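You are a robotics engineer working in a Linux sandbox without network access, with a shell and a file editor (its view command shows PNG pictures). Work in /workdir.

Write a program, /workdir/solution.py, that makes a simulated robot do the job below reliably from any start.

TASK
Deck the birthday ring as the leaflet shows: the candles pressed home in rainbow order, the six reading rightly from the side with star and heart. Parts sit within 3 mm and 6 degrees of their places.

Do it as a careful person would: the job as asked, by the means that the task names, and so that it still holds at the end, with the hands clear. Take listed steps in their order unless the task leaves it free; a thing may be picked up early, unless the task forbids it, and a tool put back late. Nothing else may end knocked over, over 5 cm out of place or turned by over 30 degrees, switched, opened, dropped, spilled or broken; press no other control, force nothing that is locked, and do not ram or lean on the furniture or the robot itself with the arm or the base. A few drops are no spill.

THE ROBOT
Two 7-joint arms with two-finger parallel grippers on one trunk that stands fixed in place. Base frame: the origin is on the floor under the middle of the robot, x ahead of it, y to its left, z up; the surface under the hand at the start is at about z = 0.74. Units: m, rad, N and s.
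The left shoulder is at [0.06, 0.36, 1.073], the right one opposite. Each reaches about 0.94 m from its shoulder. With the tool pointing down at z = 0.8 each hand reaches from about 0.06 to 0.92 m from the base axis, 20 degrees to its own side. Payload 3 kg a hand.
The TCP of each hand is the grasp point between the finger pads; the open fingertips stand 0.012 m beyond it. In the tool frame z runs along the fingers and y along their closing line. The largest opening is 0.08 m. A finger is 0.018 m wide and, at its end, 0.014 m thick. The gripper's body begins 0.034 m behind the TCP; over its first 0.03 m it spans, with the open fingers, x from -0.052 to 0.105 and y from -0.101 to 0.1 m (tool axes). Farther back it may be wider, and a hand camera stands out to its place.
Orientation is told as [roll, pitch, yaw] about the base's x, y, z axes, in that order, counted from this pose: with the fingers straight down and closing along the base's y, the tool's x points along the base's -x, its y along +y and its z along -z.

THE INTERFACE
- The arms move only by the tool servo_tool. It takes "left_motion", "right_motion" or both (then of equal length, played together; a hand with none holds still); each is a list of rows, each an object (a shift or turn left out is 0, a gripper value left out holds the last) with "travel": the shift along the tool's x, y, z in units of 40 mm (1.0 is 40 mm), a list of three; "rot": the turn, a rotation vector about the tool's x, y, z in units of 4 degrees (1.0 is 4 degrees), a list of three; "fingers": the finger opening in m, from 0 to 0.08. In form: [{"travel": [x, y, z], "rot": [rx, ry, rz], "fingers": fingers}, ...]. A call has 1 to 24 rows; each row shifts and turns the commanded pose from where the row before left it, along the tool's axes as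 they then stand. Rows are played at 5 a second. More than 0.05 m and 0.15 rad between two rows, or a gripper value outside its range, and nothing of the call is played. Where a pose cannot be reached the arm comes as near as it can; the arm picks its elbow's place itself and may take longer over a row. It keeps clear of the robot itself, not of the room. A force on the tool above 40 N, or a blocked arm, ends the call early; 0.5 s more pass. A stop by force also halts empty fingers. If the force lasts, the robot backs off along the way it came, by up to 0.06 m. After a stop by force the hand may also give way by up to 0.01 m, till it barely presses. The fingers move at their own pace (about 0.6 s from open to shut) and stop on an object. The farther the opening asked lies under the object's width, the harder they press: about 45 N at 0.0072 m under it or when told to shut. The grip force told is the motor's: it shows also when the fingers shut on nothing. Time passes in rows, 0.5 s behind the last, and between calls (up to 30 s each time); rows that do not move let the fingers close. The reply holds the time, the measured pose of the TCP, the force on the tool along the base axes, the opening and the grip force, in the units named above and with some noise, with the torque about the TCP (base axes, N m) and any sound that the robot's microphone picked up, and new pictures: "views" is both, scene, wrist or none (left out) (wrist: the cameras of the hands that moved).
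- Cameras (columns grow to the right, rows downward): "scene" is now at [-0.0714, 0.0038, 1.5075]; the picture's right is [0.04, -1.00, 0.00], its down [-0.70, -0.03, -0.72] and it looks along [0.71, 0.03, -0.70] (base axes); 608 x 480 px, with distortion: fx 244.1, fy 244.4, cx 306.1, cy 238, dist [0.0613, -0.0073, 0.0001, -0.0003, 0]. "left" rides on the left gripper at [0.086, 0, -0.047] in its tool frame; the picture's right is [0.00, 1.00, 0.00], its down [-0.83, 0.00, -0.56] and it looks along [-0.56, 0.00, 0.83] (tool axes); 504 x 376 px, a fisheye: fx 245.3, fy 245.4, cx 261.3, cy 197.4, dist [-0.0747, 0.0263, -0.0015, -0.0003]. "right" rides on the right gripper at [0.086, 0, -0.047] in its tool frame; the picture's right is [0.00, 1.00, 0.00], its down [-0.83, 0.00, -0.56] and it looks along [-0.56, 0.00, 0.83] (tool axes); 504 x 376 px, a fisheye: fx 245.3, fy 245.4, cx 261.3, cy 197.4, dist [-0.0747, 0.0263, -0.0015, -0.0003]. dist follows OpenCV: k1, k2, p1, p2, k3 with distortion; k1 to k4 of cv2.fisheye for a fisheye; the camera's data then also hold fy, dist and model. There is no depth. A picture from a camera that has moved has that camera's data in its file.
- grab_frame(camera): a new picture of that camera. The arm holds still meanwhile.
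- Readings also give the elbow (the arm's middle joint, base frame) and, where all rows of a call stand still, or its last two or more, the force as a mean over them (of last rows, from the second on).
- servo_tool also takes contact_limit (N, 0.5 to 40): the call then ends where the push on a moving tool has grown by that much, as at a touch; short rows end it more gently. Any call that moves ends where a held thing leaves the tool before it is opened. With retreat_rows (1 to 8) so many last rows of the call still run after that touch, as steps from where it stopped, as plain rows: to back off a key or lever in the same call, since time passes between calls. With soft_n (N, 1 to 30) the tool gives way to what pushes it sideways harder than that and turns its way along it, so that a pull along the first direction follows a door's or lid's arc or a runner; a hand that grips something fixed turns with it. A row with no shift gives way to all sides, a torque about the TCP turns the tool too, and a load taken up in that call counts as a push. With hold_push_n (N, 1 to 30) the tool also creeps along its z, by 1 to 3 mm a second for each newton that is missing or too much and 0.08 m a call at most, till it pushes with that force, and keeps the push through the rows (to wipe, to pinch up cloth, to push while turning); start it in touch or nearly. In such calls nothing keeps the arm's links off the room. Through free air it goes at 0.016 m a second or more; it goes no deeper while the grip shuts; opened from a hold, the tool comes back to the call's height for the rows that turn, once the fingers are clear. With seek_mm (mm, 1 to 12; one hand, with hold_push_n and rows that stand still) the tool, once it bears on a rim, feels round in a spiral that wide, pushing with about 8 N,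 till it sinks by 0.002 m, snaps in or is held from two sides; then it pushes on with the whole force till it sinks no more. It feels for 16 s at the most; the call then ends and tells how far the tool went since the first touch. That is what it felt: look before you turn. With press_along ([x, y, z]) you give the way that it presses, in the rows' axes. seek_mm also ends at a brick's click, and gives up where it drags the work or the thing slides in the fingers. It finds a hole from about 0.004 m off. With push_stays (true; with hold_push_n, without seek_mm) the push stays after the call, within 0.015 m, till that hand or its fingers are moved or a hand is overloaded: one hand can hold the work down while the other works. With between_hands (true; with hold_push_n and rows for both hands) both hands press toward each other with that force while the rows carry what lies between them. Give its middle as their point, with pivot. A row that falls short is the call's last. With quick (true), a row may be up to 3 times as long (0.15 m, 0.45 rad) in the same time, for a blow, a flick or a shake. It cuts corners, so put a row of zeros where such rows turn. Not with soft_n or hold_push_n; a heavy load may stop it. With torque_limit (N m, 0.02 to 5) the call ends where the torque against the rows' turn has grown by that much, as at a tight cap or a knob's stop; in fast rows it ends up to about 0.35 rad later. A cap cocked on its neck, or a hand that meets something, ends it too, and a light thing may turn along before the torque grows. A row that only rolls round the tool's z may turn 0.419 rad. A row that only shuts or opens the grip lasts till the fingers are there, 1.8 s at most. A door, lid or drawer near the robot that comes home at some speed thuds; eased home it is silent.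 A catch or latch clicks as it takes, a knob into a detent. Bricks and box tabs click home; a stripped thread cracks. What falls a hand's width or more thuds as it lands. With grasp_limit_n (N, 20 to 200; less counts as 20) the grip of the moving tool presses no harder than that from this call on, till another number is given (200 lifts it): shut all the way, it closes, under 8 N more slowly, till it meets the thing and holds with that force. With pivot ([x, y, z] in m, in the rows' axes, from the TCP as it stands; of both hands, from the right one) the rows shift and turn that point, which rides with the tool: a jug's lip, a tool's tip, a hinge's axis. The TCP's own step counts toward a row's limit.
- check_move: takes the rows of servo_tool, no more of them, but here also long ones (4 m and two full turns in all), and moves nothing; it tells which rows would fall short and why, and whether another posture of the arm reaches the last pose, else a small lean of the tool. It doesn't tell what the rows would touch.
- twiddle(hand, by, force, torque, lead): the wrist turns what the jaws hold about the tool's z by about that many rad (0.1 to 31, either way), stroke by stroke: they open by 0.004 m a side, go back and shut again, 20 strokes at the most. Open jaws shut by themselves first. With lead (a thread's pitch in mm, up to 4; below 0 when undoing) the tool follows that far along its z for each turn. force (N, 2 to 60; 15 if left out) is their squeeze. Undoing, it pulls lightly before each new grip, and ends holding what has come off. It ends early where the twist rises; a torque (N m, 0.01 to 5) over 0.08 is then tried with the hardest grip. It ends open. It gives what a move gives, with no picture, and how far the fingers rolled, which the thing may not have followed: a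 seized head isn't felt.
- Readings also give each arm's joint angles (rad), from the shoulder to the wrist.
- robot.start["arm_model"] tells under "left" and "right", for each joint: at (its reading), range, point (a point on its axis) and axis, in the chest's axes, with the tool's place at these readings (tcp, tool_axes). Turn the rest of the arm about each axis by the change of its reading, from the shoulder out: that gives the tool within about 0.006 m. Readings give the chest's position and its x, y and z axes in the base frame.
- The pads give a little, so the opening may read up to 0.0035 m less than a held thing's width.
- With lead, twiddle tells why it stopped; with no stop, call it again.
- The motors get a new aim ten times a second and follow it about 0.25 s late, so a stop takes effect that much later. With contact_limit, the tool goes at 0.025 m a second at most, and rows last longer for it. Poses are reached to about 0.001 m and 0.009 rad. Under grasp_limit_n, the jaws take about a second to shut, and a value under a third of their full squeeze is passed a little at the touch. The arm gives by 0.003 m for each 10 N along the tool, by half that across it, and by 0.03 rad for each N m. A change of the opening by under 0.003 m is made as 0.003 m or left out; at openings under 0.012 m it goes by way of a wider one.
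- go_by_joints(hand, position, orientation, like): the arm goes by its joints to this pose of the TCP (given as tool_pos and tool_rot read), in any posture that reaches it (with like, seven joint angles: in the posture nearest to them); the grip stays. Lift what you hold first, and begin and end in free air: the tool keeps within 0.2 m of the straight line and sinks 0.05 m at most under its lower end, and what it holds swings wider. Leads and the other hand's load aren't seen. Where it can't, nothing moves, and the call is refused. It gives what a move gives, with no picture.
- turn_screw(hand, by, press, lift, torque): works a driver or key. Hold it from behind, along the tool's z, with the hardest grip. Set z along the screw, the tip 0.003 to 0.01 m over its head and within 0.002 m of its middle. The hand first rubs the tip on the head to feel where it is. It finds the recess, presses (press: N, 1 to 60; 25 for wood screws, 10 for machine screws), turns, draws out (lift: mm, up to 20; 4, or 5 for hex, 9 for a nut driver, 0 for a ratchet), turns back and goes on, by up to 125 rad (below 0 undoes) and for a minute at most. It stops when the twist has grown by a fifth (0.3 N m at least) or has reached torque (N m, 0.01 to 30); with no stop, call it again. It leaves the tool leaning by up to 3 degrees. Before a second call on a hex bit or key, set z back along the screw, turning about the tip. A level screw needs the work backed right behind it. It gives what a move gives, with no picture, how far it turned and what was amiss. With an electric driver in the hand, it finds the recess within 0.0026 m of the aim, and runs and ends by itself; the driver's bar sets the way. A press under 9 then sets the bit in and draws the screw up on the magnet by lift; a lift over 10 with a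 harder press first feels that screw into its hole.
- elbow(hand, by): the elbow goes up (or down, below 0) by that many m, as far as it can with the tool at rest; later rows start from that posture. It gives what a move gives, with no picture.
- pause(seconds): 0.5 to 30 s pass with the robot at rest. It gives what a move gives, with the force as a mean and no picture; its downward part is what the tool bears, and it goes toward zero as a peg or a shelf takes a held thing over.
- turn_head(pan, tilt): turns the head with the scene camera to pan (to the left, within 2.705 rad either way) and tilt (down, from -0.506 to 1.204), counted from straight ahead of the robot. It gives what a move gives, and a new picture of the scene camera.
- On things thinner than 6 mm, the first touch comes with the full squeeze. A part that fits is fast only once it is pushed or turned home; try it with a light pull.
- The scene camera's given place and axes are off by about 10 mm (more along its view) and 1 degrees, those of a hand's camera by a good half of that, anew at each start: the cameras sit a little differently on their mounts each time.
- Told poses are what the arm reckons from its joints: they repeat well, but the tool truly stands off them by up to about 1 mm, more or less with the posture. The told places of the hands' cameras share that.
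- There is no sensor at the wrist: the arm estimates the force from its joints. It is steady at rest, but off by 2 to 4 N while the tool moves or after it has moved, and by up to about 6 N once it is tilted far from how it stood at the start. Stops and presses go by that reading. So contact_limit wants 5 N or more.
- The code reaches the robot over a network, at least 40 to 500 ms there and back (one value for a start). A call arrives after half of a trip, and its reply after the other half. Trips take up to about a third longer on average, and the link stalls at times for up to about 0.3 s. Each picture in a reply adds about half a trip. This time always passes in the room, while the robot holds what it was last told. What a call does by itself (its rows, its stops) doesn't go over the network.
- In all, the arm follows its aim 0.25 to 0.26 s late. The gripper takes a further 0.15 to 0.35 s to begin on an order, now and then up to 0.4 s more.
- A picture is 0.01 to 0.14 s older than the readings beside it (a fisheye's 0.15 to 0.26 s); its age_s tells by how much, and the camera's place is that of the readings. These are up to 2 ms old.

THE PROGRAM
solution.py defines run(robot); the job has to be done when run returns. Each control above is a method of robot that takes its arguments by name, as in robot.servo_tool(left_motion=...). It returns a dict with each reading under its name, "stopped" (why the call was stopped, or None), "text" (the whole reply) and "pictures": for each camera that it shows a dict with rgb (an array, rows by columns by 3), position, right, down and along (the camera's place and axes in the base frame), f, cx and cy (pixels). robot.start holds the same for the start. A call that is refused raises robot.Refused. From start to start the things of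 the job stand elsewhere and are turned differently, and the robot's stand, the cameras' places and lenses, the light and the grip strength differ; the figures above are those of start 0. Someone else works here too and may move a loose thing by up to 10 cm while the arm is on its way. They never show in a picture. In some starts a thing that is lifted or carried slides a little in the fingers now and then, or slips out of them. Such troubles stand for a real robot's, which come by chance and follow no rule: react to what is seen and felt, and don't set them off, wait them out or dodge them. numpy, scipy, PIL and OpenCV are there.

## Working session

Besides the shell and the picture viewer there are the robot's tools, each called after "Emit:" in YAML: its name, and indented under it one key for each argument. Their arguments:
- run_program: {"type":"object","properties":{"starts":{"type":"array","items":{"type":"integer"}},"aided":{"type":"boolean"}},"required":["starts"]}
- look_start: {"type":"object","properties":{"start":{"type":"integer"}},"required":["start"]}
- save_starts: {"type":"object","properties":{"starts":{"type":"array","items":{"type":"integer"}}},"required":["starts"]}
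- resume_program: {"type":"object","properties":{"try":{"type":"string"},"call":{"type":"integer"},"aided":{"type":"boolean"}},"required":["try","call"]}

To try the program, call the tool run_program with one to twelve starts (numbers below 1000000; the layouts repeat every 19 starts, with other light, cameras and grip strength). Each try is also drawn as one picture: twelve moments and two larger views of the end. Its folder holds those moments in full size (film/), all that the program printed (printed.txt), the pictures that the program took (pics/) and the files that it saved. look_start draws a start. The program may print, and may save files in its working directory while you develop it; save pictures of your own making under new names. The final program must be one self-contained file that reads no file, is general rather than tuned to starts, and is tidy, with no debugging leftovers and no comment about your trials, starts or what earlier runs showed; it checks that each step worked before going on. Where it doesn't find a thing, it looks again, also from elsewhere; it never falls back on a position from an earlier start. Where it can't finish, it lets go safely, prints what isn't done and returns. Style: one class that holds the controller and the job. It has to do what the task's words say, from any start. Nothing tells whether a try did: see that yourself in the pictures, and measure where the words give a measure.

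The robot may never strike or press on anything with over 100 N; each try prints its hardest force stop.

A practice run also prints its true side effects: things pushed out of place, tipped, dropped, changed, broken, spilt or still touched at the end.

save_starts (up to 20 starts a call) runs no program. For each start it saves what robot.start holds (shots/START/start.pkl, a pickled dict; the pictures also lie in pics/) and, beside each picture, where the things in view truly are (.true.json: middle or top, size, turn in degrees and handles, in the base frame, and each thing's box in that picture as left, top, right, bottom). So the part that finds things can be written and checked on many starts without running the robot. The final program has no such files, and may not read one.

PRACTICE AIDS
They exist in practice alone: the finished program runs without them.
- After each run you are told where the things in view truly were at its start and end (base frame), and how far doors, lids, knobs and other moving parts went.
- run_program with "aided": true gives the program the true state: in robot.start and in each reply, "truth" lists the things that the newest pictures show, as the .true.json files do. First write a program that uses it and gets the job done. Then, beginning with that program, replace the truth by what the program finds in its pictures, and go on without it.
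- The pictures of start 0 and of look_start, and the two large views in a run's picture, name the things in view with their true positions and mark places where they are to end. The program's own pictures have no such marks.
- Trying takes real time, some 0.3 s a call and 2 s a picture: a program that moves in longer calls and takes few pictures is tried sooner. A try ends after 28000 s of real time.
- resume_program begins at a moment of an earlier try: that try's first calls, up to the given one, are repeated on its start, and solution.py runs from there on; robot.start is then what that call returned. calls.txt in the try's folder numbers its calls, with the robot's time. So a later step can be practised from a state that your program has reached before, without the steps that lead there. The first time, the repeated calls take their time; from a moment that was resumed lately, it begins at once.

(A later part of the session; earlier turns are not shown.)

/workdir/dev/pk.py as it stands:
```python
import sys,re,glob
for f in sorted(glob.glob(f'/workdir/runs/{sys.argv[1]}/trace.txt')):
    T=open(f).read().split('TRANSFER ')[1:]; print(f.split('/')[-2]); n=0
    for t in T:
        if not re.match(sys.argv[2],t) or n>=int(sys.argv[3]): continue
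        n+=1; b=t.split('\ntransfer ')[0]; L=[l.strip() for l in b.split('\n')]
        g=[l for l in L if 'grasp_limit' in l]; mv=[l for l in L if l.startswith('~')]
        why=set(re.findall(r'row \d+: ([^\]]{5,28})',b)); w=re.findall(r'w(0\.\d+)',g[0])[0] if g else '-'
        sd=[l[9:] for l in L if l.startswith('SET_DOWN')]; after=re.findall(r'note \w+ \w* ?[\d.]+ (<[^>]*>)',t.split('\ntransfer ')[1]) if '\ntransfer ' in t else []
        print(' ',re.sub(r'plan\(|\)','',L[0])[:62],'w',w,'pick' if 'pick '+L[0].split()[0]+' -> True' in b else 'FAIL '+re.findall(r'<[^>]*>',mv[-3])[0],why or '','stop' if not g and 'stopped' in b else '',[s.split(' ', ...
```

```bash
cd /workdir; cat dev/p5_job.py
```

```text
class RingDecker:
    """Moves the robot, keeps track of where things are, and does the job step by step."""

    def __init__(self, robot):
        self.robot = robot
        self.state = robot.start
        self.hand = None  # the hand at work; the other one is parked
        self.mounts = {}  # each hand camera's mounting error, once measured
        self.ring = None
        self.leaflet = None
        self.stands = {}  # the room that each stand takes
        self.bare_spots = []
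        self.origins = {}  # where each part stood in its stand
        self.failures = []  # hands and tool poses that didn't work out
        self.parts = {}  # the pose of each part that has been found
        self.close_views = {}  # of the parts that have fallen
        self.seats = {}  # the poses, in the ring's frame, of those that stand in the ring
        self.held = None  # the held part's pose in the tool's frame
        self.tries = dict.fromkeys(PLACES, 0)
        self.snaps = 0
        self.pressed = set()  # the candles that were heard to snap home

    # ---------------------------------------------------------------- moving

    @property
    def tool(self):
        pose = pose_at(self.state[f"{self.hand}_tool_pos"])
        pose[:3, :3] = Rotation.from_euler("xyz", self.state[f"{self.hand}_tool_rot"]).as_matrix()
        return pose @ FINGERS_DOWN

    @property
    def width(self):
        return self.state[f"{self.hand}_width"]

    @property
    def holding(self):
        return self.held is not None and self.width > 0.004

    def play(self, rows, **options):
        """Plays rows on the working hand; tells whether they ran to their end."""
        for first in range(0, len(rows), 24):
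            motion = {f"{self.hand}_motion": rows[first:first + 24]}
            self.state = self.robot.servo_tool(**motion, **options)
            self.snaps += "snap" in self.state["text"]
            if self.state["stopped"]:
                return False
        return True

    def fingers(self, opening, **options):
        self.play([{"fingers": opening}] + [{"travel": [0, 0, 0]}] * 2, **options)

    def grip(self, name):
        """Shuts hard on a candle, which must be pushed, and gently on a figure, which else clings."""
        self.fingers(0.0, grasp_limit_n=200 if name in CANDLES else 20)

    def move(self, goal, step=0.04, **options):
        return self.play(rows_along([self.tool] + way_between(self.hand, self.tool, goal, step)),
                         **options)

    def settle(self, goal, tolerance=0.0006):
        """Corrects what a move has left between the tool and its goal."""
        for _ in range(4):
            if distance(self.tool, goal) < tolerance:
                break
            if not self.move(goal, 0.01):
                return False
        return distance(self.tool, goal) < 0.005

    def cross(self, goal, opening):
        """Goes up, across and down to the goal, drawing the arm in where reach or room is short."""
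        start, end = raised(self.tool), raised(goal)
        leaflet = np.zeros((0, 4)) if self.leaflet is None else leaflet_balls(self.leaflet)
        for back in np.arange(0, 0.21, 0.04):
            stops = [self.tool, start, self.drawn_in(start, back), self.drawn_in(end, back), end, goal]
            legs = [way_between(self.hand, a, b) if not np.allclose(a, b) else []
                    for a, b in zip(stops, stops[1:])]
            if all(arm_state(self.hand, pose)[0] < STRETCH and clearance(pose, 0.08, leaflet) > 0.015
                   for pose in legs[2][:-1]):
                break
        rows = rows_along(stops[:1] + sum(legs, []))
        if opening is not None and rows:
            rows[min(len(legs[0]), len(rows) - 1)]["fingers"] = opening
        return self.play(rows) and self.settle(goal, 0.004)

    def travel(self, goal, opening=None):
        """Crosses to the goal; does so anew from an easy posture if the shoulder has wound up."""
        arrived = self.cross(goal, opening)
        angles = self.state[f"{self.hand}_joint angles"]
        if abs(angles[0]) < WOUND:
            return arrived
        high = self.drawn_in(shifted(self.tool, [0, 0, SWING_HEIGHT - self.tool[2, 3]]), 0.06)
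        if self.cross(high, None):
            with suppress(self.robot.Refused):
                self.state = self.robot.go_by_joints(
                    hand=self.hand, position=self.state[f"{self.hand}_tool_pos"],
                    orientation=self.state[f"{self.hand}_tool_rot"], like=[*EASY_POSTURE, angles[6]])
        return self.cross(goal, opening)

    def drawn_in(self, pose, by):
        return shifted(pose, circle(-by, 1, bearing(self.hand, pose[:3, 3]))[0])

    def park(self):
        """Takes the working hand out to its side, clear of the other one and of the head's view."""
        if self.hand is not None:
            side = SIDE[self.hand]
            self.travel(tool_pose([0.36, side * 0.56, 1.06], side * 0.3), 0.08)

    def use(self, hand):
        if hand != self.hand:
            self.park()
            self.hand = hand
        if hand not in self.mounts:
            self.calibrate()

    def push_down(self, depth, force):
        """Goes straight down by that much, or until the push has grown to that force."""
        return self.move(shifted(self.tool, [0, 0, -depth]), 0.002, contact_limit=force)

    def ease(self):
        """Takes back what push is left, so that the hand stays put when it lets go."""
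        for _ in range(3):
            push = self.state[f"{self.hand}_wrist_force"][2]
            if push < 6:
                break
            self.move(shifted(self.tool, [0, 0, (push - 2) / ARM_STIFFNESS]))

    # ---------------------------------------------------------------- seeing

    def look(self):
        self.play([{"travel": [0, 0, 0]}], views="wrist")
        return make_view(self.state["pictures"][self.hand], self.mounts.get(self.hand, np.zeros(6)))

    def look_at(self, spot, turn=0.0, tilt=0.0):
        """A view of a spot from travel height, turned from the arm's own bearing by `turn`."""
        heading = bearing(self.hand, spot) + SIDE[self.hand] * turn
        back = circle(0.04 + 0.25 * tilt, 1, heading)[0]
        pose = tool_pose([*(spot - back)[:2], TRAVEL_HEIGHT], heading, tilt)
        leaflet = leaflet_balls(self.leaflet)
        for _ in range(40):
            if arm_state(self.hand, pose)[0] < 0.69 and clearance(pose, 0.08, leaflet) > 0.035:
                break
            pose = self.drawn_in(pose, 0.01)
        self.travel(pose, 0.08)
        return self.look()

    def overview(self):
        """Parks the hand, and gives the head camera's view with the ring's rough pose in it."""
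        self.park()
        for pan in (None, 0.25, -0.25, 0.0):
            reply = (self.robot.grab_frame(camera="scene") if pan is None
                     else self.robot.turn_head(pan=pan, tilt=0.8))
            view = make_view(reply["pictures"]["scene"], np.zeros(6))
            ring, met = refine([view], "ring", None, search_ring(view),
                               [0.02, 0.02, 0.02, 1e-3, 1e-3, 0.1], reaches=(3, 2, 2))
            if met > 0.35:
                view.pose = shifted(view.pose, [0, 0, RING_TOP - ring[2, 3]])
                return view, ring
        raise RuntimeError("the ring can't be seen")

    def set_ring(self, seen):
        self.ring = pose_at([*seen[:2, 3], RING_TOP], yaw_of(seen))
        for name, seat in self.seats.items():
            self.parts[name] = self.ring @ seat

    def fit_ring(self, view, anywhere=True):
        """The ring's pose as this view shows it, or None; may look all over, should it have moved."""
        level = [0.003, 0.005, 0.005] if self.hand in self.mounts else [0.02, 0.02, 0.02]
        slack = [0.01, 0.01, *level, 0.1]
        pose, met = refine([view], "ring", None, self.ring, slack, reaches=(12, 6, 3, 2))
        if anywhere and met < 0.7:
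            other = refine([view], "ring", None, search_ring(view), slack)
            if places_met(view, other[0]) > 1.15 * places_met(view, pose) + 5:
                pose, met = other
        return pose if met > (0.45 if anywhere else 0.3) and places_met(view, pose) > 25 else None

    def review_ring(self):
        ring = self.fit_ring(self.look_at(self.ring[:3, 3]))
        self.set_ring(self.overview()[1] if ring is None else ring)

    def calibrate(self):
        """Measures how the working hand's camera sits, from views of the ring from several sides."""
        for attempt in range(3):
            views = [self.look_at(self.ring[:3, 3], turn + 0.15 * attempt, tilt)
                     for turn, tilt in ((-1.4, 0), (-0.3, 0.35), (0.3, -0.12), (1.2, 0))]
            poses = [self.fit_ring(view) for view in views]
            if all(pose is not None for pose in poses):
                mount, ring, errors = fit_mount(views, poses)
                if max(errors) < 1.5:
                    self.mounts[self.hand] = mount
                    self.set_ring(ring)
                    self.leaflet = fit_leaflet(views, self.leaflet)
                    return
            self.set_ring(self.overview()[1])
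        raise RuntimeError(f"the {self.hand} camera can't be measured against the ring")

    def sift(self, name, views):
        """The views without the parts of the other kind, some of which are alike in colour."""
        others = {other: pose for other, pose in self.parts.items()
                  if other not in kind_of(name)}
        return [without(view, others) for view in views]

    def note(self, name, seen, close_views=None):
        """Takes note of a part's sighting; tells whether there was one."""
        if seen.score > 0:
            self.parts[name], self.close_views[name] = seen.pose, close_views
            self.seats.pop(name, None)
            if not fallen(seen.pose) and any(distance(seen.pose, self.ring @ place_of(place)) < 0.006
                                             for place in PLACES):
                self.seats[name] = np.linalg.inv(self.ring) @ seen.pose
            elif self.origins and not fallen(seen.pose) and abs(seen.pose[2, 3] - FOOT) < 0.004:
                self.follow_stand(name, seen.pose)
        return seen.score > 0

    def follow_stand(self, name, pose):
        """Shifts the record of a stand's holes along with a part that is seen standing in one."""
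        kind = kind_of(name)
        hole = min((self.origins[other] for other in kind), key=lambda hole: distance(hole, pose))
        by = (pose - (hole if distance(hole, pose) < 0.015 else self.origins[name]))[:3, 3] * [1, 1, 0]
        self.origins.update({other: shifted(self.origins[other], by) for other in kind})
        self.stands[kind] += [*by, 0]

    def locate(self, name, views):
        """Finds a part that stands in a known hole in these views, and any other in further ones."""
        views = self.sift(name, views)
        standing = search_standing(views, name, standing_postures(name))
        holes = [*self.origins.values(), *(self.ring @ place_of(place) for place in PLACES)]
        expected = not self.origins or any(distance(standing.pose, hole) < 0.003 for hole in holes)
        if expected and self.note(name, standing):
            return True
        spots = colour_spots(views, name)
        if not spots or distance(pose_at(spots[0]), shifted(self.tool, [0, 0, -0.18])) > 0.2:
            return False
        views = self.sift(name, [self.look_at(spots[0], turn, tilt)
                                 for turn, tilt in ((-1.2, -0.2), (0, 0.35), (1.2, -0.2))])
        standing = max((search_standing(views, name, standing_postures(name, height))
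                        for height in (FOOT, TABLE)), key=lambda seen: seen.score)
        loose = search_loose(views, name, (colour_spots(views, name) or spots)[0])
        if loose.score > standing.score + 0.1:
            return self.note(name, loose, views)
        return self.note(name, standing)

    def guess_spots(self, names, views, count=1):
        return [spot for name in names for spot in colour_spots(self.sift(name, views), name)[:count]]

    def search_spot(self, spot, missing):
        """Views a spot from two sides, notes what is there, and gives what is still missing."""
        self.use(min(HANDS, key=lambda hand: np.linalg.norm(spot - SHOULDERS[hand])
                     - 0.12 * (hand == self.hand)))
        views = [self.look_at(spot, turn) for turn in (0.7, -0.7)]
        ring = self.fit_ring(views[1])
        if ring is not None and distance(ring, self.tool) < 0.25:
            self.set_ring(ring)
        for name, pose in list(self.parts.items()):
            if (name not in self.seats and self.close_views.get(name) is None
                    and distance(pose, pose_at(spot)) < 0.2):
                postures = standing_postures(name, pose[2, 3])
                self.note(name, search_standing(self.sift(name, views), name, postures))
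        return views, [name for name in missing if not self.locate(name, views)]

    def find(self, names, spots):
        """Looks closely at the spots, then all over the table; tells whether all parts were found."""
        missing = list(names)
        for name in missing:
            self.parts.pop(name, None)
            self.seats.pop(name, None)
        sweep = [np.array([x, y, TABLE]) for y in (0.45, 0.15, -0.15, -0.45) for x in (0.75, 0.42)]
        spots, visited, asked_head = list(spots), [], False
        while missing and len(visited) < 16:
            if not spots and not asked_head:
                spots, asked_head = self.guess_spots(missing, self.overview()[:1], 2), True
                visited.clear()
            if not spots and not sweep:
                break
            spot = (spots or sweep).pop(0)
            if all(np.linalg.norm((spot - other)[:2]) > 0.04 for other in visited):
                visited.append(spot)
                views, missing = self.search_spot(spot, missing)
                spots = self.guess_spots(missing[:1], views) + spots
        return not missing

    def track_held(self, name, view, anywhere=True):
        """Measures the part in the fingers again; gives how far its foot has moved, or None."""
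        slides = np.arange(0, 0.037, 0.002) if anywhere else (0,)
        held, met = fit_held(view, name, self.tool, self.held, 0.0006, slides)
        if not self.holding or met < 0.3:
            return None
        before, self.held = self.held, held
        return distance(held, before)

    def shows_seated(self, name, view):
        """Whether a view shows the part at its seat in the ring."""
        ring = self.fit_ring(view)
        if ring is None:
            return False
        self.set_ring(ring)
        due, spin = ring @ self.seats[name], 0.1 if name in FIGURES else 1e-4
        pose, met = refine([view], name, SEATED_SHAPES[name], due,
                           [0.001, 0.001, 0.005, 0.05, 0.05, spin])
        return met > 0.3 and agrees(name, pose, due)

    # ---------------------------------------------------------------- handling one part

    def scene(self, name, squeeze):
        """What a plan for that part must heed; the margin from the leaflet is less by `squeeze`."""
        others = [part_balls(other, pose) for other, pose in self.parts.items() if other != name]
        balls = np.vstack([ring_balls(self.ring), leaflet_balls(self.leaflet) - [0, 0, 0, squeeze],
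                           *self.stands.values(), *others])
        return SimpleNamespace(ring=self.ring, balls=balls, failures=self.failures)

    def stages(self, name):
        """Where a part may be set down on its way: if fallen, lying and upright; then in the ring."""
        def free(hole):
            return all(distance(hole, pose) > 0.02 for pose in self.parts.values())

        places = [(place, seats_at(place, self.ring)) for place in kind_of(name)
                  if place != name and free(self.ring @ place_of(place))]
        if not fallen(self.parts[name]):
            return [places]
        rests = [(None, resting_poses(name, self.parts[name], spot, heading))
                 for spot in self.bare_spots for heading in np.radians(np.arange(0, 360, 45))]
        feet = (filter(free, map(self.origins.get, CANDLES)) if name in CANDLES
                else map(pose_at, self.bare_spots))
        uprights = [(None, [foot @ turn for turn in symmetries(CANDLES[0])]) for foot in feet]
        return [rests, uprights, places]

    def plan(self, name):
        """The next transfer of a part: home, or to a stop from where home is easier."""
        for squeeze in (0, 0.004, 0.008, 0.012):
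            plan = plan_route(name, self.parts[name], self.stages(name), self.scene(name, squeeze))
            plan.squeeze = squeeze
            if plan.cost < np.inf:
                break
        return plan

    def let_go(self, opening, name=None):
        """Opens the fingers and lifts them; sets a figure straight that a pad has pulled aslant."""
        self.ease()
        standing = (name in FIGURES and self.holding and not fallen(self.tool @ self.held)
                    and not by_edges(name, np.linalg.inv(self.held)))
        self.fingers(opening)
        for _ in range(3 * standing):
            if stands_upright(self.look(), name, self.tool @ self.held):
                break
            self.grip(name)
            self.fingers(opening)
        self.held = None
        self.move(above_parts(self.tool, opening), 0.015)

    def reach_for(self, name, plan):
        """Brings the open fingers round the part, after a last look; gives its pose, or None."""
        planned, close_views = self.parts[name], self.close_views.get(name)
        if not self.travel(above_parts(planned @ plan.grip, plan.opening), plan.opening):
            return None
        views = self.sift(name, [self.look()])
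        seen = (fit_loose(close_views + views, name, planned) if close_views
                else search_standing(views, name, [planned]))
        if not self.note(name, seen):
            return None
        pose = nearest([seen.pose @ turn for turn in symmetries(name)], planned)
        if distance(pose, planned) > 0.008 or np.linalg.norm(turn_between(pose, planned)) > 0.2:
            return None
        goal = pose @ plan.grip
        self.settle(above_parts(goal, plan.opening), 0.001)
        self.move(goal, 0.005, contact_limit=8)
        return pose if distance(self.tool, goal) < 0.004 and self.settle(goal, 0.001) else None

    def pick(self, name, plan):
        """Takes the part and lifts it to travel height; tells whether it is firmly in the fingers."""
        self.use(plan.hand)
        pose = self.reach_for(name, plan)
        if pose is not None:
            self.grip(name)
        span = span_of(name, plan.grip)
        if pose is None or abs(self.width - span) > 0.004 + (0.05 + 0.5 * skew_of(plan.grip)) * span:
            self.failures.append((self.hand, self.parts[name] @ plan.grip))
            self.let_go(plan.opening)
            return False
        squared = pose @ pose_at(yaw=turn_between(pose @ plan.grip, self.tool) @ plan.grip[2, :3])
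        self.held = np.linalg.inv(self.tool) @ squared
        if not fallen(plan.goal):
            self.held, _ = fit_held(self.look(), name, self.tool, self.held, 0.002)
        self.parts[name] = pose = self.tool @ self.held
        self.seats.pop(name, None)
        if not fallen(pose):
            self.move(shifted(self.tool, HOVER * pose[:3, 2]), 0.007)
        self.move(raised(self.tool), 0.015)
        slid = 0.0 if fallen(plan.goal) and self.holding else self.track_held(name, self.look())
        if slid is None or slid > 0.005 + 0.005 * fallen(pose):
            self.put_back(name, plan.opening)
        return self.holding

    def aim(self, name, plan, anywhere=False):
        """The tool pose at which the part hovers over its place, from a fresh look; or None."""
        view = self.look()
        self.track_held(name, view, anywhere)
        if not self.holding:
            return None
        ring = self.fit_ring(view, anywhere)
        ring = self.ring if ring is None else ring  # a tilted hand may see too little of it
        self.set_ring(ring)
        hover = self.ring @ plan.seat
        hover[:3, 3] = carry(ring, plan.seat[:3, 3] + [0, 0, HOVER])
        return hover @ np.linalg.inv(self.held)

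    def approach(self, name, plan):
        """Carries the part until it hovers over its place, following the ring if that has moved."""
        for _ in range(4):
            grip = np.linalg.inv(self.held)
            cost, goal = best_setting(self.hand, name, grip, seats_at(plan.place, self.ring),
                                      self.scene(name, plan.squeeze + 0.002))
            if cost == np.inf or not self.holding:
                return False
            plan.seat = np.linalg.inv(self.ring) @ goal
            arrived = self.travel(raised(goal @ grip))
            goal = self.aim(name, plan, anywhere=True)
            if arrived and goal is not None and np.linalg.norm((goal - self.tool)[:2, 3]) < 0.015:
                if (self.move(shifted(goal, [0, 0, 0.03]), 0.03)
                        and self.move(goal, 0.005, contact_limit=8)):
                    return True
        return False

    def lower(self, aim):
        """Lowers the part from where `aim` has it hover, trying nearby where it meets a rim."""
        for along, across in np.array(NUDGES) / 1000:
            goal = aim()
            if goal is None or not self.holding:
                return False
            self.settle(shifted(goal, carry(pose_at(yaw=yaw_of(goal)), [along, across, 0])))
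            self.push_down(HOVER - 0.003, 8)
            if goal[2, 3] - self.tool[2, 3] > HOVER - 0.008:
                return self.holding
            self.move(goal, 0.01)
        return False

    def insert(self, name, plan):
        """Lowers the held part into the ring at the planned place; tells whether it got there."""
        return any(self.approach(name, plan) and self.lower(lambda: self.aim(name, plan))
                   for _ in range(2))

    def set_down(self, name, goal):
        """Lowers the held part to the table or into its stand; tells whether it got there."""
        if not self.holding:
            return False
        goal = goal if fallen(goal) else pose_at(goal[:3, 3], yaw_of(goal))
        hover = shifted(goal, [0, 0, HOVER]) @ np.linalg.inv(self.held)
        return self.travel(shifted(hover, [0, 0, 0.02])) and self.lower(lambda: hover)

    def put_back(self, name, opening):
        """Leaves a part that is still held where it was taken, or else on what lies under it."""
        if not self.set_down(name, self.parts[name]) and self.holding:
            self.push_down((self.tool @ self.held)[2, 3] - TABLE, 8)
        self.let_go(opening, name)

    def press_held(self, name):
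        """Pushes the held part down onto its foot: a candle until it snaps or slides."""
        snaps, bottom = self.snaps, self.tool[2, 3] - 0.003
        for force in (15, 22, 29) if name in CANDLES else (8,):
            if self.snaps == snaps and self.tool[2, 3] > bottom - 0.005:
                self.push_down(self.tool[2, 3] - bottom + 0.003 + force / ARM_STIFFNESS, force)
                self.ease()
        if self.snaps > snaps:
            self.pressed.add(name)

    def press_from_above(self, name):
        """Presses a candle that stands in its socket home with the tips of the shut fingers."""
        plan = self.plan(name)
        if plan.cost == np.inf:
            return
        self.use(plan.hand)
        tool = self.parts[name] @ plan.grip
        tool = shifted(tool, carry(self.parts[name], [0, 0, 0.11]) - carry(tool, [0, 0, 0.012]))
        if not (self.travel(shifted(tool, [0, 0, 0.02]), 0.0) and self.settle(tool)):
            return
        snaps = self.snaps
        for force in (20, 28, 35):
            if self.snaps == snaps:
                self.push_down(self.tool[2, 3] - tool[2, 3] + 0.018 + force / ARM_STIFFNESS, force)
        if self.snaps > snaps:
            self.pressed.add(name)
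        self.move(shifted(tool, [0, 0, 0.02]), 0.015)

    def transfer(self, name, plan):
        """Picks the part up and sets it at the planned place; tells whether it now sits there."""
        if not self.pick(name, plan):
            return False
        if not (self.set_down(name, plan.goal) if plan.place is None else self.insert(name, plan)):
            self.failures.append((self.hand, plan.goal @ plan.grip))
            self.put_back(name, plan.opening)
            self.review_ring()
            return False
        if plan.place == name or name in FIGURES and not fallen(plan.goal):
            self.press_held(name)
        self.let_go(plan.opening, name)
        if plan.place is None:
            self.parts[name] = plan.goal
            return False
        self.seats[name] = plan.seat
        self.set_ring(self.ring)
        return self.shows_seated(name, self.look()) or name in self.pressed

    # ---------------------------------------------------------------- the job

    def is_home(self, name):
        return name in self.seats and agrees(name, self.seats[name], place_of(name), 0.006)

    def survey(self):
        for hand in HANDS:
            self.park()
            self.hand = hand
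        view, ring = self.overview()
        self.set_ring(ring)
        self.leaflet = search_leaflet(view)
        self.bare_spots = bare_spots(view)
        self.calibrate()
        for group, size in STANDS.items():
            spots = self.guess_spots(group, [view], 2)
            if not self.find(group, [crowd_of(spots)] if spots else []):
                raise RuntimeError(f"can't find the {', '.join(set(group) - set(self.parts))}")
            self.stands[group] = stand_balls([self.parts[name] for name in group], size)
        self.origins = dict(self.parts)

    def next_transfer(self):
        """The part to move next, and its plan: of one step's parts, the more awkward one.

        A step is put off only while its part is lost or hemmed in.
        """
        for names in STEPS:
            plans = {name: self.plan(name) for name in names if name in self.parts
                     and not self.is_home(name) and self.tries[name] < MAX_TRIES}
            possible = [(name, plan) for name, plan in plans.items() if plan.cost < np.inf]
            if possible:
                return max(possible, key=lambda pair: round(pair[1].cost / RELAY_COST))
        return None

    def deck(self):
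        for name, plan in iter(self.next_transfer, None):
            self.tries[name] += 1
            if not self.transfer(name, plan):
                self.find([name], [self.parts[name][:3, 3], self.tool[:3, 3]])
            if name in CANDLES and self.is_home(name) and name not in self.pressed:
                self.press_from_above(name)

    def inspect(self):
        """Looks the ring over from two sides, and finds the parts that don't show at their places."""
        views = [self.look_at(self.ring[:3, 3], turn) for turn in (0.7, -0.7)]
        amiss = [name for name in PLACES
                 if name not in self.seats or not any(self.shows_seated(name, view) for view in views)]
        self.find(amiss, [self.parts[name][:3, 3] for name in amiss if name in self.parts])
        self.pressed = {name for name in self.pressed if self.is_home(name)}

    def report(self):
        astray = [name for name in PLACES if not self.is_home(name)]
        loose = [name for name in CANDLES if self.is_home(name) and name not in self.pressed]
        if astray:
            print(f"Not at its place: {', '.join(astray)}.")
        if loose:
            print(f"Not heard to snap home: {', '.join(loose)}.")
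        if not astray and not loose:
            print("The ring is decked.")

    def run(self):
        try:
            self.survey()
            for _ in range(3):
                self.deck()
                self.inspect()
                if all(self.is_home(name) for name in PLACES):
                    break
        except (RuntimeError, self.robot.Refused) as trouble:
            print(f"Stopped: {trouble}.")
            if self.holding:
                self.push_down((self.tool @ self.held)[2, 3] - TABLE, 8)
                self.let_go(0.08)
        self.park()
        self.report()


def run(robot):
    RingDecker(robot).run()
```

```bash
cd /workdir; cat dev/p4_arm.py; cat dev/p2_geom.py
```

```text
def tool_pose(position, heading=0.0, tilt=0.0):
    """Fingers down with the camera facing `heading`, then tipped that way by `tilt`."""
    return pose_at(position, heading) @ twist([0, 0, 0, 0, -tilt, 0]) @ FINGERS_DOWN


def bearing(hand, point):
    x, y = (point - SHOULDERS[hand])[:2]
    return np.arctan2(y, x)


def wrapped(angle):
    return (angle + np.pi) % (2 * np.pi) - np.pi


def arm_state(hand, pose):
    """How far the wrist is from the shoulder, and the last joint from its middle, at a tool pose."""
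    x, y, z = (pose[:3, 3] - SHOULDERS[hand]) @ pose[:3, :3] - [0, 0, FLANGE]
    spin = wrapped(SIDE[hand] * np.arctan2(-y, -x) - SPIN_MIDDLE)
    return np.hypot(z, np.hypot(x, y) - WRIST_OFFSET), spin


def within_reach(hand, pose):
    stretch, spin = arm_state(hand, pose)
    apart = np.linalg.norm(carry(pose, [0, 0, -FLANGE]) - SHOULDERS[hand] * [1, -1, 1])
    return 0.3 < stretch < STRETCH and abs(spin) < SPIN_RANGE and apart > OTHER_ARM


def way_between(hand, start, goal, step=0.04, turn=0.12):
    """Tool poses along a straight way, turning the way round that the last joint allows."""
    headings = [np.arctan2(-pose[0, 1], pose[1, 1]) for pose in (start, goal)]
    swing = wrapped(headings[1] - headings[0])
    needed = (SIDE[hand] * (arm_state(hand, goal)[1] - arm_state(hand, start)[1])
              + bearing(hand, goal[:3, 3]) - bearing(hand, start[:3, 3]))
    swing += 2 * np.pi * np.round((needed - swing) / (2 * np.pi))
    rest = turn_between(pose_at(yaw=swing) @ start, goal)
    count = int(max(distance(start, goal) / step, (abs(swing) + np.linalg.norm(rest)) / turn)) + 1
    poses = []
    for t in np.arange(1, count + 1) / count:
        poses.append(pose_at(yaw=t * swing) @ start @ twist([0, 0, 0, *(t * rest)]))
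        poses[-1][:3, 3] = (1 - t) * start[:3, 3] + t * goal[:3, 3]
    return poses


def rows_along(poses):
    """Rows for servo_tool that lead from the first tool pose through the others."""
    return [{"travel": ((np.linalg.inv(a) @ b)[:3, 3] / 0.04).tolist(),
             "rot": (np.degrees(turn_between(a, b)) / 4).tolist()} for a, b in zip(poses, poses[1:])]


def hand_boxes(opening):
    """The hand as boxes in the tool frame: their middles and half sizes."""
    half = opening / 2
    boxes = np.array([
        [(-0.010, half, -0.008), (0.010, half + 0.015, 0.012)],  # fingertips
        [(-0.010, -half - 0.015, -0.008), (0.010, -half, 0.012)],
        [(-0.012, half, -0.034), (0.012, half + 0.03, -0.008)],  # fingers
        [(-0.012, -half - 0.03, -0.034), (0.012, -half, -0.008)],
        [(-0.021, -0.092, -0.12), (0.021, 0.092, -0.034)],  # palm
        [(-0.014, -0.103, -0.12), (0.014, 0.103, -0.034)],
        [(-0.032, -0.06, -0.12), (0.032, 0.06, -0.062)],
        [(-0.054, -0.02, -0.11), (-0.02, 0.02, -0.042)],  # box opposite the camera
        [(0.066, -0.022, -0.085), (0.108, 0.022, -0.040)],  # camera and its bracket
        [(0.02, -0.022, -0.115), (0.09, 0.022, -0.058)],
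        [(-0.065, -0.065, -0.27), (0.065, 0.065, -0.11)],  # wrist
    ])
    return boxes.mean(1), (boxes[:, 1] - boxes[:, 0]) / 2


def lowest_corners(pose, opening):
    middles, halves = hand_boxes(opening)
    return carry(pose, middles)[:, 2] - halves @ np.abs(pose[2, :3])


def clearance(pose, opening, obstacles):
    """The hand's least distance from balls given as rows of x, y, z and radius."""
    middles, halves = hand_boxes(opening)
    local = (obstacles[:, :3] - pose[:3, 3]) @ pose[:3, :3]
    near = np.abs(local - [0, 0, -0.11]).max(1) < 0.22
    gaps = np.abs(local[near, None] - middles) - halves
    apart = np.linalg.norm(np.maximum(gaps, 0), axis=2) + np.minimum(gaps.max(2), 0)
    over_table = lowest_corners(pose, opening)[4:].min() - TABLE
    return min((apart - obstacles[near, 3:]).min(initial=0.05), over_table)


def part_balls(name, pose):
    if name in CANDLES:
        points, radius = np.linspace([0, 0, 0.0075], [0, 0, 0.0875], 11), 0.0075
    else:
        tab = [(x, 0, z) for x in (-0.008, 0.008) for z in (0.002, 0.01)]
        points, radius = np.vstack([tab, *FREE_SHAPES[name]]) * [1, 0, 1], 0.002
        points = points[np.unique(np.round(points / 0.005), axis=0, return_index=True)[1]]
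    return np.c_[carry(pose, points), np.full(len(points), radius)]


def resting_poses(name, pose, spot, heading):
    """How a fallen part can be left on that spot with its top toward `heading`.

    A figure that stands on edge is left leaning, so that it lies down.
    """
    if name in CANDLES or abs(pose[2, 1]) > 0.5:
        return lying_poses(name, spot, heading)
    poses = [pose_at(yaw=heading) @ twist([0, 0, 0, lean, 0, 0]) @ pose_at(yaw=-heading_of(pose)) @ pose
             for lean in (-0.35, 0.35)]
    return [shifted(p, spot - [*carry(p, middle_of(name))[:2], part_balls(name, p)[:, 2].min()])
            for p in poses]


def ring_balls(pose):
    points = np.vstack([circle(radius, 70) for radius in np.linspace(0.081, 0.119, 5)])
    return np.c_[carry(pose, points - [0, 0, 0.009]), np.full(len(points), 0.007)]


def stand_balls(poses, size):
    """The top of the stand in which parts have these poses."""
    feet = np.array([pose[:2, 3] for pose in poses])
    along = np.linalg.svd(feet - feet.mean(0))[2][0]
    top = pose_at([*feet.mean(0), TABLE + size[2] - 0.009], np.arctan2(along[1], along[0]))
    x, y = np.mgrid[-1:1:15j, -1:1:11j].reshape(2, -1) * (np.array(size[:2])[:, None] - 0.006)
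    return np.c_[carry(top, np.c_[x, y, 0 * x]), np.full(len(x), 0.007)]


def leaflet_balls(pose):
    """Large balls behind the leaflet's face, and small ones along its edges and its prop's."""
    half, depth, height = LEAFLET
    slant = np.hypot(depth, height)
    across, up = np.mgrid[0.026 - half:half - 0.026:13j, 0.02:slant - 0.026:10j].reshape(2, -1)
    face = leaflet_face(across, up) + 0.021 * np.array([height, 0, -depth]) / slant
    top = leaflet_face(np.array([-half, half]), slant)
    feet = [leaflet_face(np.array([-half, half]), 0.0) + [back, 0, 0] for back in (0, LEAFLET_PROP)]
    edges = np.vstack([np.linspace(*top, 32)] + [np.linspace(top, f, 24).reshape(-1, 3) for f in feet])
    return np.vstack([np.c_[carry(pose, points), np.full(len(points), radius)]
                      for points, radius in ((face, 0.03), (edges, 0.003))])


def raised(pose):
    return shifted(pose, [0, 0, max(TRAVEL_HEIGHT - pose[2, 3], 0)])


def above_parts(pose, opening):
    """That tool pose, lifted until the whole hand is above the standing parts."""
    return shifted(pose, [0, 0, max(ABOVE_PARTS - lowest_corners(pose, opening).min(), 0)])


def lean_cost(tool):
    lean = np.pi - lean_of(tool)
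    return (lean / 0.5) ** 2 if lean < MAX_LEAN else np.inf


def pose_cost(hand, pose, opening, scene):
    """How awkward it is to lower the hand to this pose; infinite where it can't be done."""
    if not (within_reach(hand, pose) and within_reach(hand, raised(pose))):
        return np.inf
    room = min(clearance(pose, opening, scene.balls), clearance(raised(pose), opening, scene.balls))
    if room < 0.003:
        return np.inf
    stretch, spin = arm_state(hand, pose)
    failures = sum(other == hand and np.abs((pose - tool)[:3] * [1, 1, 1, 15]).max() < 0.2
                   for other, tool in scene.failures)
    return (2 * max(1 - room / 0.012, 0) ** 2 + 1.5 * (max(stretch - 0.67, 0) / 0.04) ** 2
            + 0.1 * abs(spin + SPIN_MIDDLE) + (spin / SPIN_RANGE) ** 8 + lean_cost(pose) + failures)


def best_setting(hand, name, grip, goals, scene):
    """The cheapest of these goals for a part in that grip; the camera should look into the ring."""
    options = []
    for goal in goals:
        tool = goal @ grip
        inward = (scene.ring - tool)[:2, 3]
        facing = inward @ tool[:2, 0] / np.linalg.norm(inward)
        options.append((pose_cost(hand, tool, opening_for(name, grip), scene) + 0.15 * facing, goal))
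    return min(options, key=lambda option: option[0])


def by_edges(name, grip):
    return name in FIGURES and abs(grip[0, 1]) > 0.7


def span_of(name, grip):
    """How wide a part is between the pads."""
    if by_edges(name, grip):
        return 0.052 if grip[2, 3] > 0.03 else 0.02
    return 2 * half_thickness(name)


def skew_of(grip):
    """How far a grip's closing line is from lying across the part, as a sine."""
    return abs(grip[2, 1])


def opening_for(name, grip):
    return min(span_of(name, grip) + (0.017 if name in CANDLES else 0.024) + 0.03 * skew_of(grip), 0.08)


def grips_on(name, pose):
    """Tool poses in the part's frame, in groups that differ only by a turn about its axis."""
    if not fallen(pose):
        return [[turn @ tool_pose(GRIP_POINT[name], heading, tilt) for turn in symmetries(name)]
                for tilt in np.radians(np.arange(-35, 51, 5))
                for heading in ((0, np.pi) if name == "six" else (0,))]
    holds = [((0, 0, z), np.pi / 2 * (name in FIGURES)) for z in FALLEN_GRIPS[name]]
    holds += [(GRIP_POINT[name], 0)] * (name in FIGURES)  # by its faces, should it stand on edge
    groups = []
    for (point, across), heading, tilt, skew in product(
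            holds, (0, np.pi), np.radians(np.arange(-180, 180, 6)), (0, -0.6, 0.6)):
        tool = pose_at(yaw=skew) @ pose @ tool_pose(point, heading + across, tilt)
        tool[:3, 3] = carry(pose, point)
        tool[2, 3] += tool[2, 3] - 0.72 * half_thickness(name) - lowest_corners(tool, 0)[0]
        groups.append([np.linalg.inv(pose) @ tool])
    return groups


def picks_of(name, pose, scene, limit):
    """The ways to take a part for less than that cost, as cost, hand and grip, cheapest first."""
    scene = SimpleNamespace(balls=np.vstack([scene.balls, part_balls(name, pose)]),
                            failures=scene.failures)
    picks = []
    for grips, hand in product(grips_on(name, pose), HANDS):
        if lean_cost(pose @ grips[0]) < limit:
            costs = [pose_cost(hand, pose @ grip, opening_for(name, grip), scene) for grip in grips]
            picks.append((min(costs) + 2 * skew_of(grips[0]), hand, grips[np.argmin(costs)]))
    return sorted((pick for pick in picks if pick[0] < limit), key=lambda pick: pick[0])


def plan_transfer(name, picks, stop, scene, limit):
    """The best of the picks for bringing a part to a stop, if one costs less than the limit.

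    A stop is the name of a place in the ring, or None, with the poses that the part may have there.
    """
    place, goals = stop
    best = SimpleNamespace(cost=np.inf)
    for taking, hand, grip in picks:
        shows_foot = skew_of(grip) < 0.01 and np.linalg.norm(carry(grip, CAMERA)[:2]) > 0.05
        at_least = taking + min(lean_cost(goal @ grip) for goal in goals[:2])
        if at_least < limit and (shows_foot or fallen(goals[0])):
            setting, goal = best_setting(hand, name, grip, goals, scene)
            setting += EDGE_COST * (place is not None and by_edges(name, grip))
            if taking + setting < limit:
                limit = taking + setting
                best = SimpleNamespace(cost=limit, hand=hand, grip=grip, place=place, goal=goal,
                                       opening=opening_for(name, grip))
    return best


def plan_route(name, pose, stages, scene, limit=np.inf):
    """The first transfer on a part's best way home, by at most one stop from each stage in turn."""
    picks = picks_of(name, pose, scene, limit)
    best = plan_transfer(name, picks, (name, seats_at(name, scene.ring)), scene, limit)
    for index in reversed(range(len(stages))):
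        for stop in stages[index]:
            spare = min(best.cost, limit) - RELAY_COST
            first = plan_transfer(name, picks, stop, scene, spare)
            if first.cost < spare:
                left = flattened(name, first.goal) if fallen(first.goal) else first.goal
                rest = plan_route(name, left, stages[index + 1:], scene, spare - first.cost)
                first.cost += RELAY_COST + rest.cost
                best = min(best, first, key=lambda plan: plan.cost)
    return best


def pose_at(position=(0, 0, 0), yaw=0.0):
    pose = np.eye(4)
    pose[:2, :2] = [[np.cos(yaw), -np.sin(yaw)], [np.sin(yaw), np.cos(yaw)]]
    pose[:3, 3] = position
    return pose


def twist(x):
    """The pose of a shift x[:3] and a rotation vector x[3:6]."""
    pose = pose_at(x[:3])
    pose[:3, :3] = cv2.Rodrigues(np.array(x[3:6], float))[0]
    return pose


def shifted(pose, by):
    return pose_at(by) @ pose


def carry(pose, points):
    return np.asarray(points) @ pose[:3, :3].T + pose[:3, 3]


def yaw_of(pose):
    return np.arctan2(pose[1, 0], pose[0, 0])


def heading_of(pose):
    """Which way the top of a fallen part points."""
    return np.arctan2(pose[1, 2], pose[0, 2])


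def lean_of(pose):
    return np.arccos(np.clip(pose[2, 2], -1, 1))


def turn_between(a, b):
    """The rotation vector from pose a to pose b, in a's axes."""
    return Rotation.from_matrix(a[:3, :3].T @ b[:3, :3]).as_rotvec()


def nearest(poses, pose):
    """The one of these poses that is turned least from that pose."""
    return min(poses, key=lambda other: np.linalg.norm(turn_between(other, pose)))


def distance(a, b):
    return np.linalg.norm(a[:3, 3] - b[:3, 3])


def circle(radius, count, start=0.0, end=2 * np.pi, closed=False):
    angles = np.linspace(start, end, count, endpoint=closed)
    return radius * np.c_[np.cos(angles), np.sin(angles), np.zeros(count)]


def kind_of(name):
    return CANDLES if name in CANDLES else FIGURES


def place_of(name):
    """A part's pose in the ring's frame when it is home."""
    angle = np.radians(PLACES[name])
    return pose_at([RING_PLACES * np.cos(angle), RING_PLACES * np.sin(angle), FOOT - RING_TOP])


def seats_at(place, ring):
    return [ring @ place_of(place) @ turn for turn in symmetries(place)]


def symmetries(name):
    """The turns about its own axis that leave a part looking the same."""
    count = 24 if name in CANDLES else 1 if name == "six" else 2
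    return [pose_at(yaw=2 * np.pi * i / count) for i in range(count)]


def agrees(name, pose, due, within=0.003):
    """Whether a part is that near to where it is due, and turned from it by under 6 degrees."""
    turn = turn_between(nearest([due @ same for same in symmetries(name)], pose), pose)
    turn = turn[:2] if name in CANDLES else turn
    middle = pose_at([0, 0, 0.04])
    return distance(pose @ middle, due @ middle) < within and np.linalg.norm(turn) < np.radians(6)


def fallen(pose):
    return lean_of(pose) > 0.25


def standing_postures(name, height=FOOT):
    count = 24 // len(symmetries(name))
    return [pose_at([0, 0, height], np.radians(15 * i)) for i in range(count)]


def middle_of(name):
    return np.array([0, 0, 0.056 if name == "six" else 0.046])


def half_thickness(name):
    return 0.0075 if name in CANDLES else 0.004


def lying_poses(name, spot, heading):
    """A part's poses, either side up, when it lies flat on that spot with its top toward `heading`."""
    flat = pose_at(spot + [0, 0, half_thickness(name)], heading) @ twist([0, 0, 0, 0, np.pi / 2, 0])
    rolls = np.array([0, np.pi]) + np.pi / 2 * (name in FIGURES)
    return [flat @ pose_at(-middle_of(name), roll) for roll in rolls]


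def flattened(name, pose, height=TABLE):
    """The pose of a part that lies flat at that height, as near as can be to a fallen pose."""
    spot = np.r_[carry(pose, middle_of(name))[:2], height]
    return nearest(lying_poses(name, spot, heading_of(pose)), pose)


def shape_of(name, pose):
    return (FREE_SHAPES if fallen(pose) else SEATED_SHAPES)[name]


def candle_shape(seated):
    """What shows of a candle, as convex pieces; its profile is given as height and radius in mm."""
    foot = [(16.2, 7.5)] if seated else [(0, 4.5), (0.4, 6), (1.5, 7.1), (3, 7.5)]
    pieces = [foot + [(35, 7.5)], [(35, 7.5), (60, 7.5)],
              [(60, 7.5), (84, 7.5), (89, 6.6), (92, 4.6), (95, 1.3)]]
    return [np.vstack([circle(radius, 24) + [0, 0, height] for height, radius in piece]) / 1000
            for piece in pieces]


def figure_shape(name):
    """The painted part of a figure, as convex pieces; its outline is given in mm."""
    def arc(x, z, radius, start, end, count):
        return circle(radius, count, np.radians(start), np.radians(end), True)[:, :2] + [x, z]

    outlines = [[(-10, 18), (10, 18), (10, 30), (-10, 30)]]
    if name == "six":
        outlines += [np.vstack([arc(0, 45, 25, a, a + 30, 4), arc(0, 45, 11, a, a + 30, 2)])
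                     for a in range(0, 360, 30)]
        spine = [(-18, 45), (-17.5, 56), (-14.3, 68), (-8.3, 79), (0.3, 88.2), (12, 95)]
        dots = [arc(x, z, 7, 0, 342, 20) for x, z in spine]
        outlines += [np.vstack(pair) for pair in zip(dots, dots[1:])]
    elif name == "heart":
        half = np.vstack([arc(12, 51.3, 15, -40, 143, 16), [(0, 27), (10, 27)]])
        outlines += [half, half * [-1, 1]]
    else:
        tips, notches = arc(0, 44, 24.6, 90, 378, 5), arc(0, 44, 15, 54, 414, 6)
        outlines += [[*arc(*tips[i], 2, 30 + 72 * i, 150 + 72 * i, 4), *notches[i:i + 2], (0, 44)]
                     for i in range(5)]
    return [np.array([(x, y, z) for y in (-4, 4) for x, z in outline]) / 1000
            for outline in outlines]


def ring_edges():
    """Points on the edges of the ring's top, the way off the wood at each, and which are rims."""
    out = circle(1, 120)
    points, ways = [out * RING_OUTER, out * RING_INNER], [out, -out]
    for name in PLACES:
        middle = place_of(name)[:3, 3] * [1, 1, 0]
        if name in CANDLES:
            points.append(middle + circle(BRASS, 28) + [0, 0, 0.0006])
            ways.append(-circle(1, 28))
        else:
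            for side in (-1, 1):
                points.append([middle + [t * SLOT[0], side * SLOT[1], 0]
                               for t in np.linspace(-0.7, 0.7, 6)])
                ways.append([(0, -side, 0)] * 6)
    points = np.vstack(points)
    return points, np.vstack(ways), np.arange(len(points)) < 2 * len(out)


def chroma_tables():
    """For each material, how likely it is at each quantised chroma."""
    axis = np.linspace(-0.8, 0.8, CHROMA_BINS)
    x, y = np.meshgrid(axis, axis, indexing="ij")
    weights = {name: sum(np.exp(-((x - a) ** 2 + (y - b) ** 2) / (2 * 0.06 ** 2)) for a, b in tones)
               for name, tones in CHROMA.items()}
    total = sum(weights.values()) + 1e-4
    tables = {name: (w / total).astype(np.float32).ravel() for name, w in weights.items()}
    tables["star"] = tables["yellow"]
    tables["painted"] = sum(tables[name] for name in PLACES if name != "star")
    return tables


FREE_SHAPES = {name: candle_shape(False) if name in CANDLES else figure_shape(name) for name in PLACES}
SEATED_SHAPES = {**FREE_SHAPES, **{name: candle_shape(True) for name in CANDLES}}
RING_POINTS, RING_WAYS, RING_RIMS = ring_edges()
LIKELIHOOD = chroma_tables()
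```

```bash
cd /workdir; ls runs | tail -12; python3 dev/pk.py '037_start12' six 14 | cut -c1-260; cat dev/debug.py
```

```text
035_start12
035_start15
035_start6
036_start10
036_start12
036_start14
036_start3
036_start6
037_start12
037_start14
037_start3
037_start6
037_start12
  six right six 0.4 <-7.0 0.0 78.0 y-0.0 l5.0> w 0.0078 FAIL <618.5 158.7 889.9 y-38.7 l6.4>   ['<623.5 153.9 751.0 y-35.9 l0.2>'] => ['<624.9 155.3 760.8 y-34.8 l24.4>']
  six right six 2.3 <-7.6 6.4 92.2 y-0.0 l12.0> w - FAIL <602.6 131.4 864.3 y-39.7 l26.4>  stop  => ['<624.4 155.6 761.4 y-35.0 l24.8>']
  six right six 3.2 <-7.8 6.5 92.1 y-0.0 l12.0> w - FAIL <603.1 131.0 864.1 y-39.3 l26.5>  stop  => ['<624.3 155.5 761.5 y-34.9 l25.6>']
  six right six 2.3 <-7.9 6.7 92.2 y-0.0 l6.0> w - FAIL <602.0 129.2 864.1 y-32.2 l27.3>  stop  => ['<623.8 154.3 760.3 y-35.2 l25.1>']
  six left six 3.3 <-7.9 6.9 92.8 y-0.0 l12.0> w - FAIL <602.3 128.5 864.0 y-28.7 l29.8>  stop  => ['<624.8 155.7 761.6 y-34.3 l26.7>']
  six right six 3.7 <-8.0 7.4 92.8 y-0.0 l12.0> w - FAIL <603.0 128.8 864.9 y-29.3 l30.3>  stop  => ['<624.8 154.5 759.0 y-35.2 l26.5>']
  six left None 6.0 <-0.8 5.1 56.4 y90.0 l36.0> w 0.0490 pick   ['<460.0 280.0 740.0 y0.0 l0.0>'] => ['<458.6 277.6 740.4 y-1.4 l0.2>']
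  six left six 0.5 <-7.0 0.0 78.0 y180.0 l0.0> w 0.0080 pick    => []


# ---- development harness (not part of the final program)
def _install():
    import pickle, time
    out = open('trace.txt', 'w'); log = []
    def fmt(x):
        if isinstance(x, np.ndarray) and x.shape == (4, 4):
            return '<%.1f %.1f %.1f y%.1f l%.1f>' % (*(x[:3, 3] * 1000), np.degrees(yaw_of(x)), np.degrees(min(lean_of(x), np.pi - lean_of(x)) if lean_of(x) > 2.0 else lean_of(x)))
        if isinstance(x, np.ndarray): return str(np.round(x, 3).tolist()) if x.size < 8 else '[..]'
        if isinstance(x, SimpleNamespace):
            return 'view' if hasattr(x, 'rgb') else 'plan(%s %s %.1f %s)' % (getattr(x, 'hand', ''), getattr(x, 'place', ''), x.cost, fmt(getattr(x, 'grip', '')))
        if isinstance(x, (list, tuple)): return '[' + ','.join(fmt(i) for i in x[:9]) + ']'
        if isinstance(x, (float, np.floating)): return '%.4g' % x
        return '' if callable(x) else str(x)
    depth = [0]; G = globals(); me = []
    def say(s): out.write(' ' * depth[0] + s + '\n'); out.flush()
    def wrap(name):
        f = getattr(RingDecker, name)
        def g(self, *a, **k):
            me[:] = [self]
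            big = name in ('transfer', 'find', 'calibrate', 'inspect', 'lower', 'press_held', 'press_from_above', 'pick', 'approach', 'set_down', 'overview')
            if big: say('%s %s' % (name.upper(), ' '.join(fmt(i) for i in a))); depth[0] += 1
            try: r = f(self, *a, **k)
            finally:
                if big: depth[0] -= 1
            if name == 'play':
                h = self.hand; s = self.state
                if 'views' in k: log.append(dict(n=len(log), hand=h, reply=dict(s), mount=self.mounts.get(h), held=self.held, ring=self.ring, parts=dict(self.parts), leaflet=self.leaflet))
                extra = [l for l in s['text'].replace(';', '\n').split('\n') if 'heard' in l or 'reach' in l]
                say('~%d %s %s F%s w%.4f t%.0f %s %s %s' % (len(a[0]), h[0], fmt(self.tool), s[h + '_wrist_force'], self.width, s['clock'], 'pic%d' % (len(log) - 1) if 'views' in k else k or '', s['stopped'] or '', extra or ''))
            elif name == 'track_held': say('held %s moved %s' % (fmt(self.held), fmt(r)))
            elif name == 'note': say('note %s %s %.2f %s axis %s' % (a[0], 'loose' if len(a) > 2 else '', a[1].score, fmt(a[1].pose), fmt(a[1].pose[:3, 2]) if fallen(a[1].pose) else ''))
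            elif name == 'overview': say('ring %s' % fmt(r[1]))
            elif name == 'calibrate': say('mount %s ring %s leaflet %s' % (fmt(self.mounts[self.hand] * 1000), fmt(self.ring), fmt(self.leaflet)))
            else: say('%s %s -> %s' % (name, a[0] if a and isinstance(a[0], str) else '', fmt(r)))
            if name in ('approach', 'lower', 'transfer') and not r: print('!', name, a[0] if name != 'lower' else '', 't%.0f' % self.state['clock'])
            return r
        setattr(RingDecker, name, g)
    for n in 'play transfer find calibrate inspect lower press_held press_from_above pick approach set_down overview track_held note shows_seated aim plan'.split(): wrap(n)
    def wrapf(name, show):
        f = G[name]
        def g(*a, **k):
            r = f(*a, **k); s = show(a, r)
            if s: say(s)
            return r
        G[name] = g
    wrapf('refine', lambda a, r: '  fit %s %s met %.2f' % (a[1], fmt(r[0]), r[1]))
    wrapf('stands_upright', lambda a, r: 'upright %s %s' % (a[1], r))
    wrapf('fit_mount', lambda a, r: '  mount errors %s' % fmt(r[2]))
    plain_travel = RingDecker.travel
    def travel(self, *a, **k):
        r = self.robot
        if not hasattr(self, 'wrapped'):
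            self.wrapped = True; plain = r.go_by_joints
            def gbj(**k):
                q = self.state[self.hand + '_joint angles']; s = plain(**k)
                say('UNWIND %s -> %s t%.0f %s' % (q, s[self.hand + '_joint angles'], s['clock'], s['stopped'])); return s
            self.robot = SimpleNamespace(Refused=r.Refused, go_by_joints=gbj, **{n: getattr(r, n) for n in ('servo_tool', 'grab_frame', 'turn_head')})
        return plain_travel(self, *a, **k)
    RingDecker.travel = travel
    DROP = 0.0
    plain_move = RingDecker.move; dropped = set(); cur = []
    plain_pick = RingDecker.pick
    def pick(self, name, plan):
        cur[:] = [name]
        try: return plain_pick(self, name, plan)
        finally: cur[:] = []
    def move(self, goal, step=0.04, **k):
        if cur and step == 0.015 and self.holding and cur[0] not in dropped and goal[2, 3] > 0.95:
            dropped.add(cur[0]); rng = np.random.default_rng(int(abs(self.tool[:3, 3] @ [1e6, 3e6, 7e6])))
            if rng.random() < DROP:
                plain_move(self, shifted(self.tool, [0, 0, rng.uniform(0.015, 0.05)]), 0.015)
                plain_move(self, shifted(self.tool, [*rng.normal(0, 0.003, 2), 0.005]) @ twist([0, 0, 0, *rng.normal(0, 0.02, 3)]), 0.015)
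                say('INJECT ' + cur[0]); self.fingers(0.04); self.fingers(0.0); return False
        return plain_move(self, goal, step, **k)
    RingDecker.pick, RingDecker.move = pick, move
    MOVED = False
    if MOVED:
        plain_transfer = RingDecker.transfer; count = [0]; plain_press = RingDecker.press_held
        def transfer(self, name, plan):
            count[0] += 1; rng = np.random.default_rng(int(abs(self.tool[:3, 3] @ [1e6, 3e6, 7e6])))
            def jolt(c):
                a = rng.uniform(0, 6.28); r = rng.uniform(0.02, 0.1)
                return pose_at(c + [r * np.cos(a), r * np.sin(a), 0], rng.normal(0, 0.2)) @ pose_at(-c)
            if count[0] in (2, 7):
                m = jolt(self.ring[:3, 3]); self.set_ring(m @ self.ring); say('JOLT ring'); plan.goal = m @ plan.goal if plan.place else plan.goal
            if count[0] in (1, 4, 10):
                kind = CANDLES if name in CANDLES else FIGURES; m = jolt(self.origins[name][:3, 3]); say('JOLT stand')
                for n in kind:
                    self.origins[n] = m @ self.origins[n]
                    if n not in self.seats and n in self.parts: self.parts[n] = m @ self.parts[n]
                i = kind; self.stands[i] = np.c_[carry(m, self.stands[i][:, :3]), self.stands[i][:, 3]]
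            return plain_transfer(self, name, plan)
        def press(self, name):
            if name not in ('yellow', 'purple') or self.tries[name] > 2: plain_press(self, name)
        RingDecker.transfer, RingDecker.press_held = transfer, press
    def run(robot):
        t = time.process_time()
        try: RingDecker(robot).run()
        finally: pickle.dump(log, open('log.pkl', 'wb')); print('cpu %.0f s' % (time.process_time() - t))
    G['run'] = run
_install()
```

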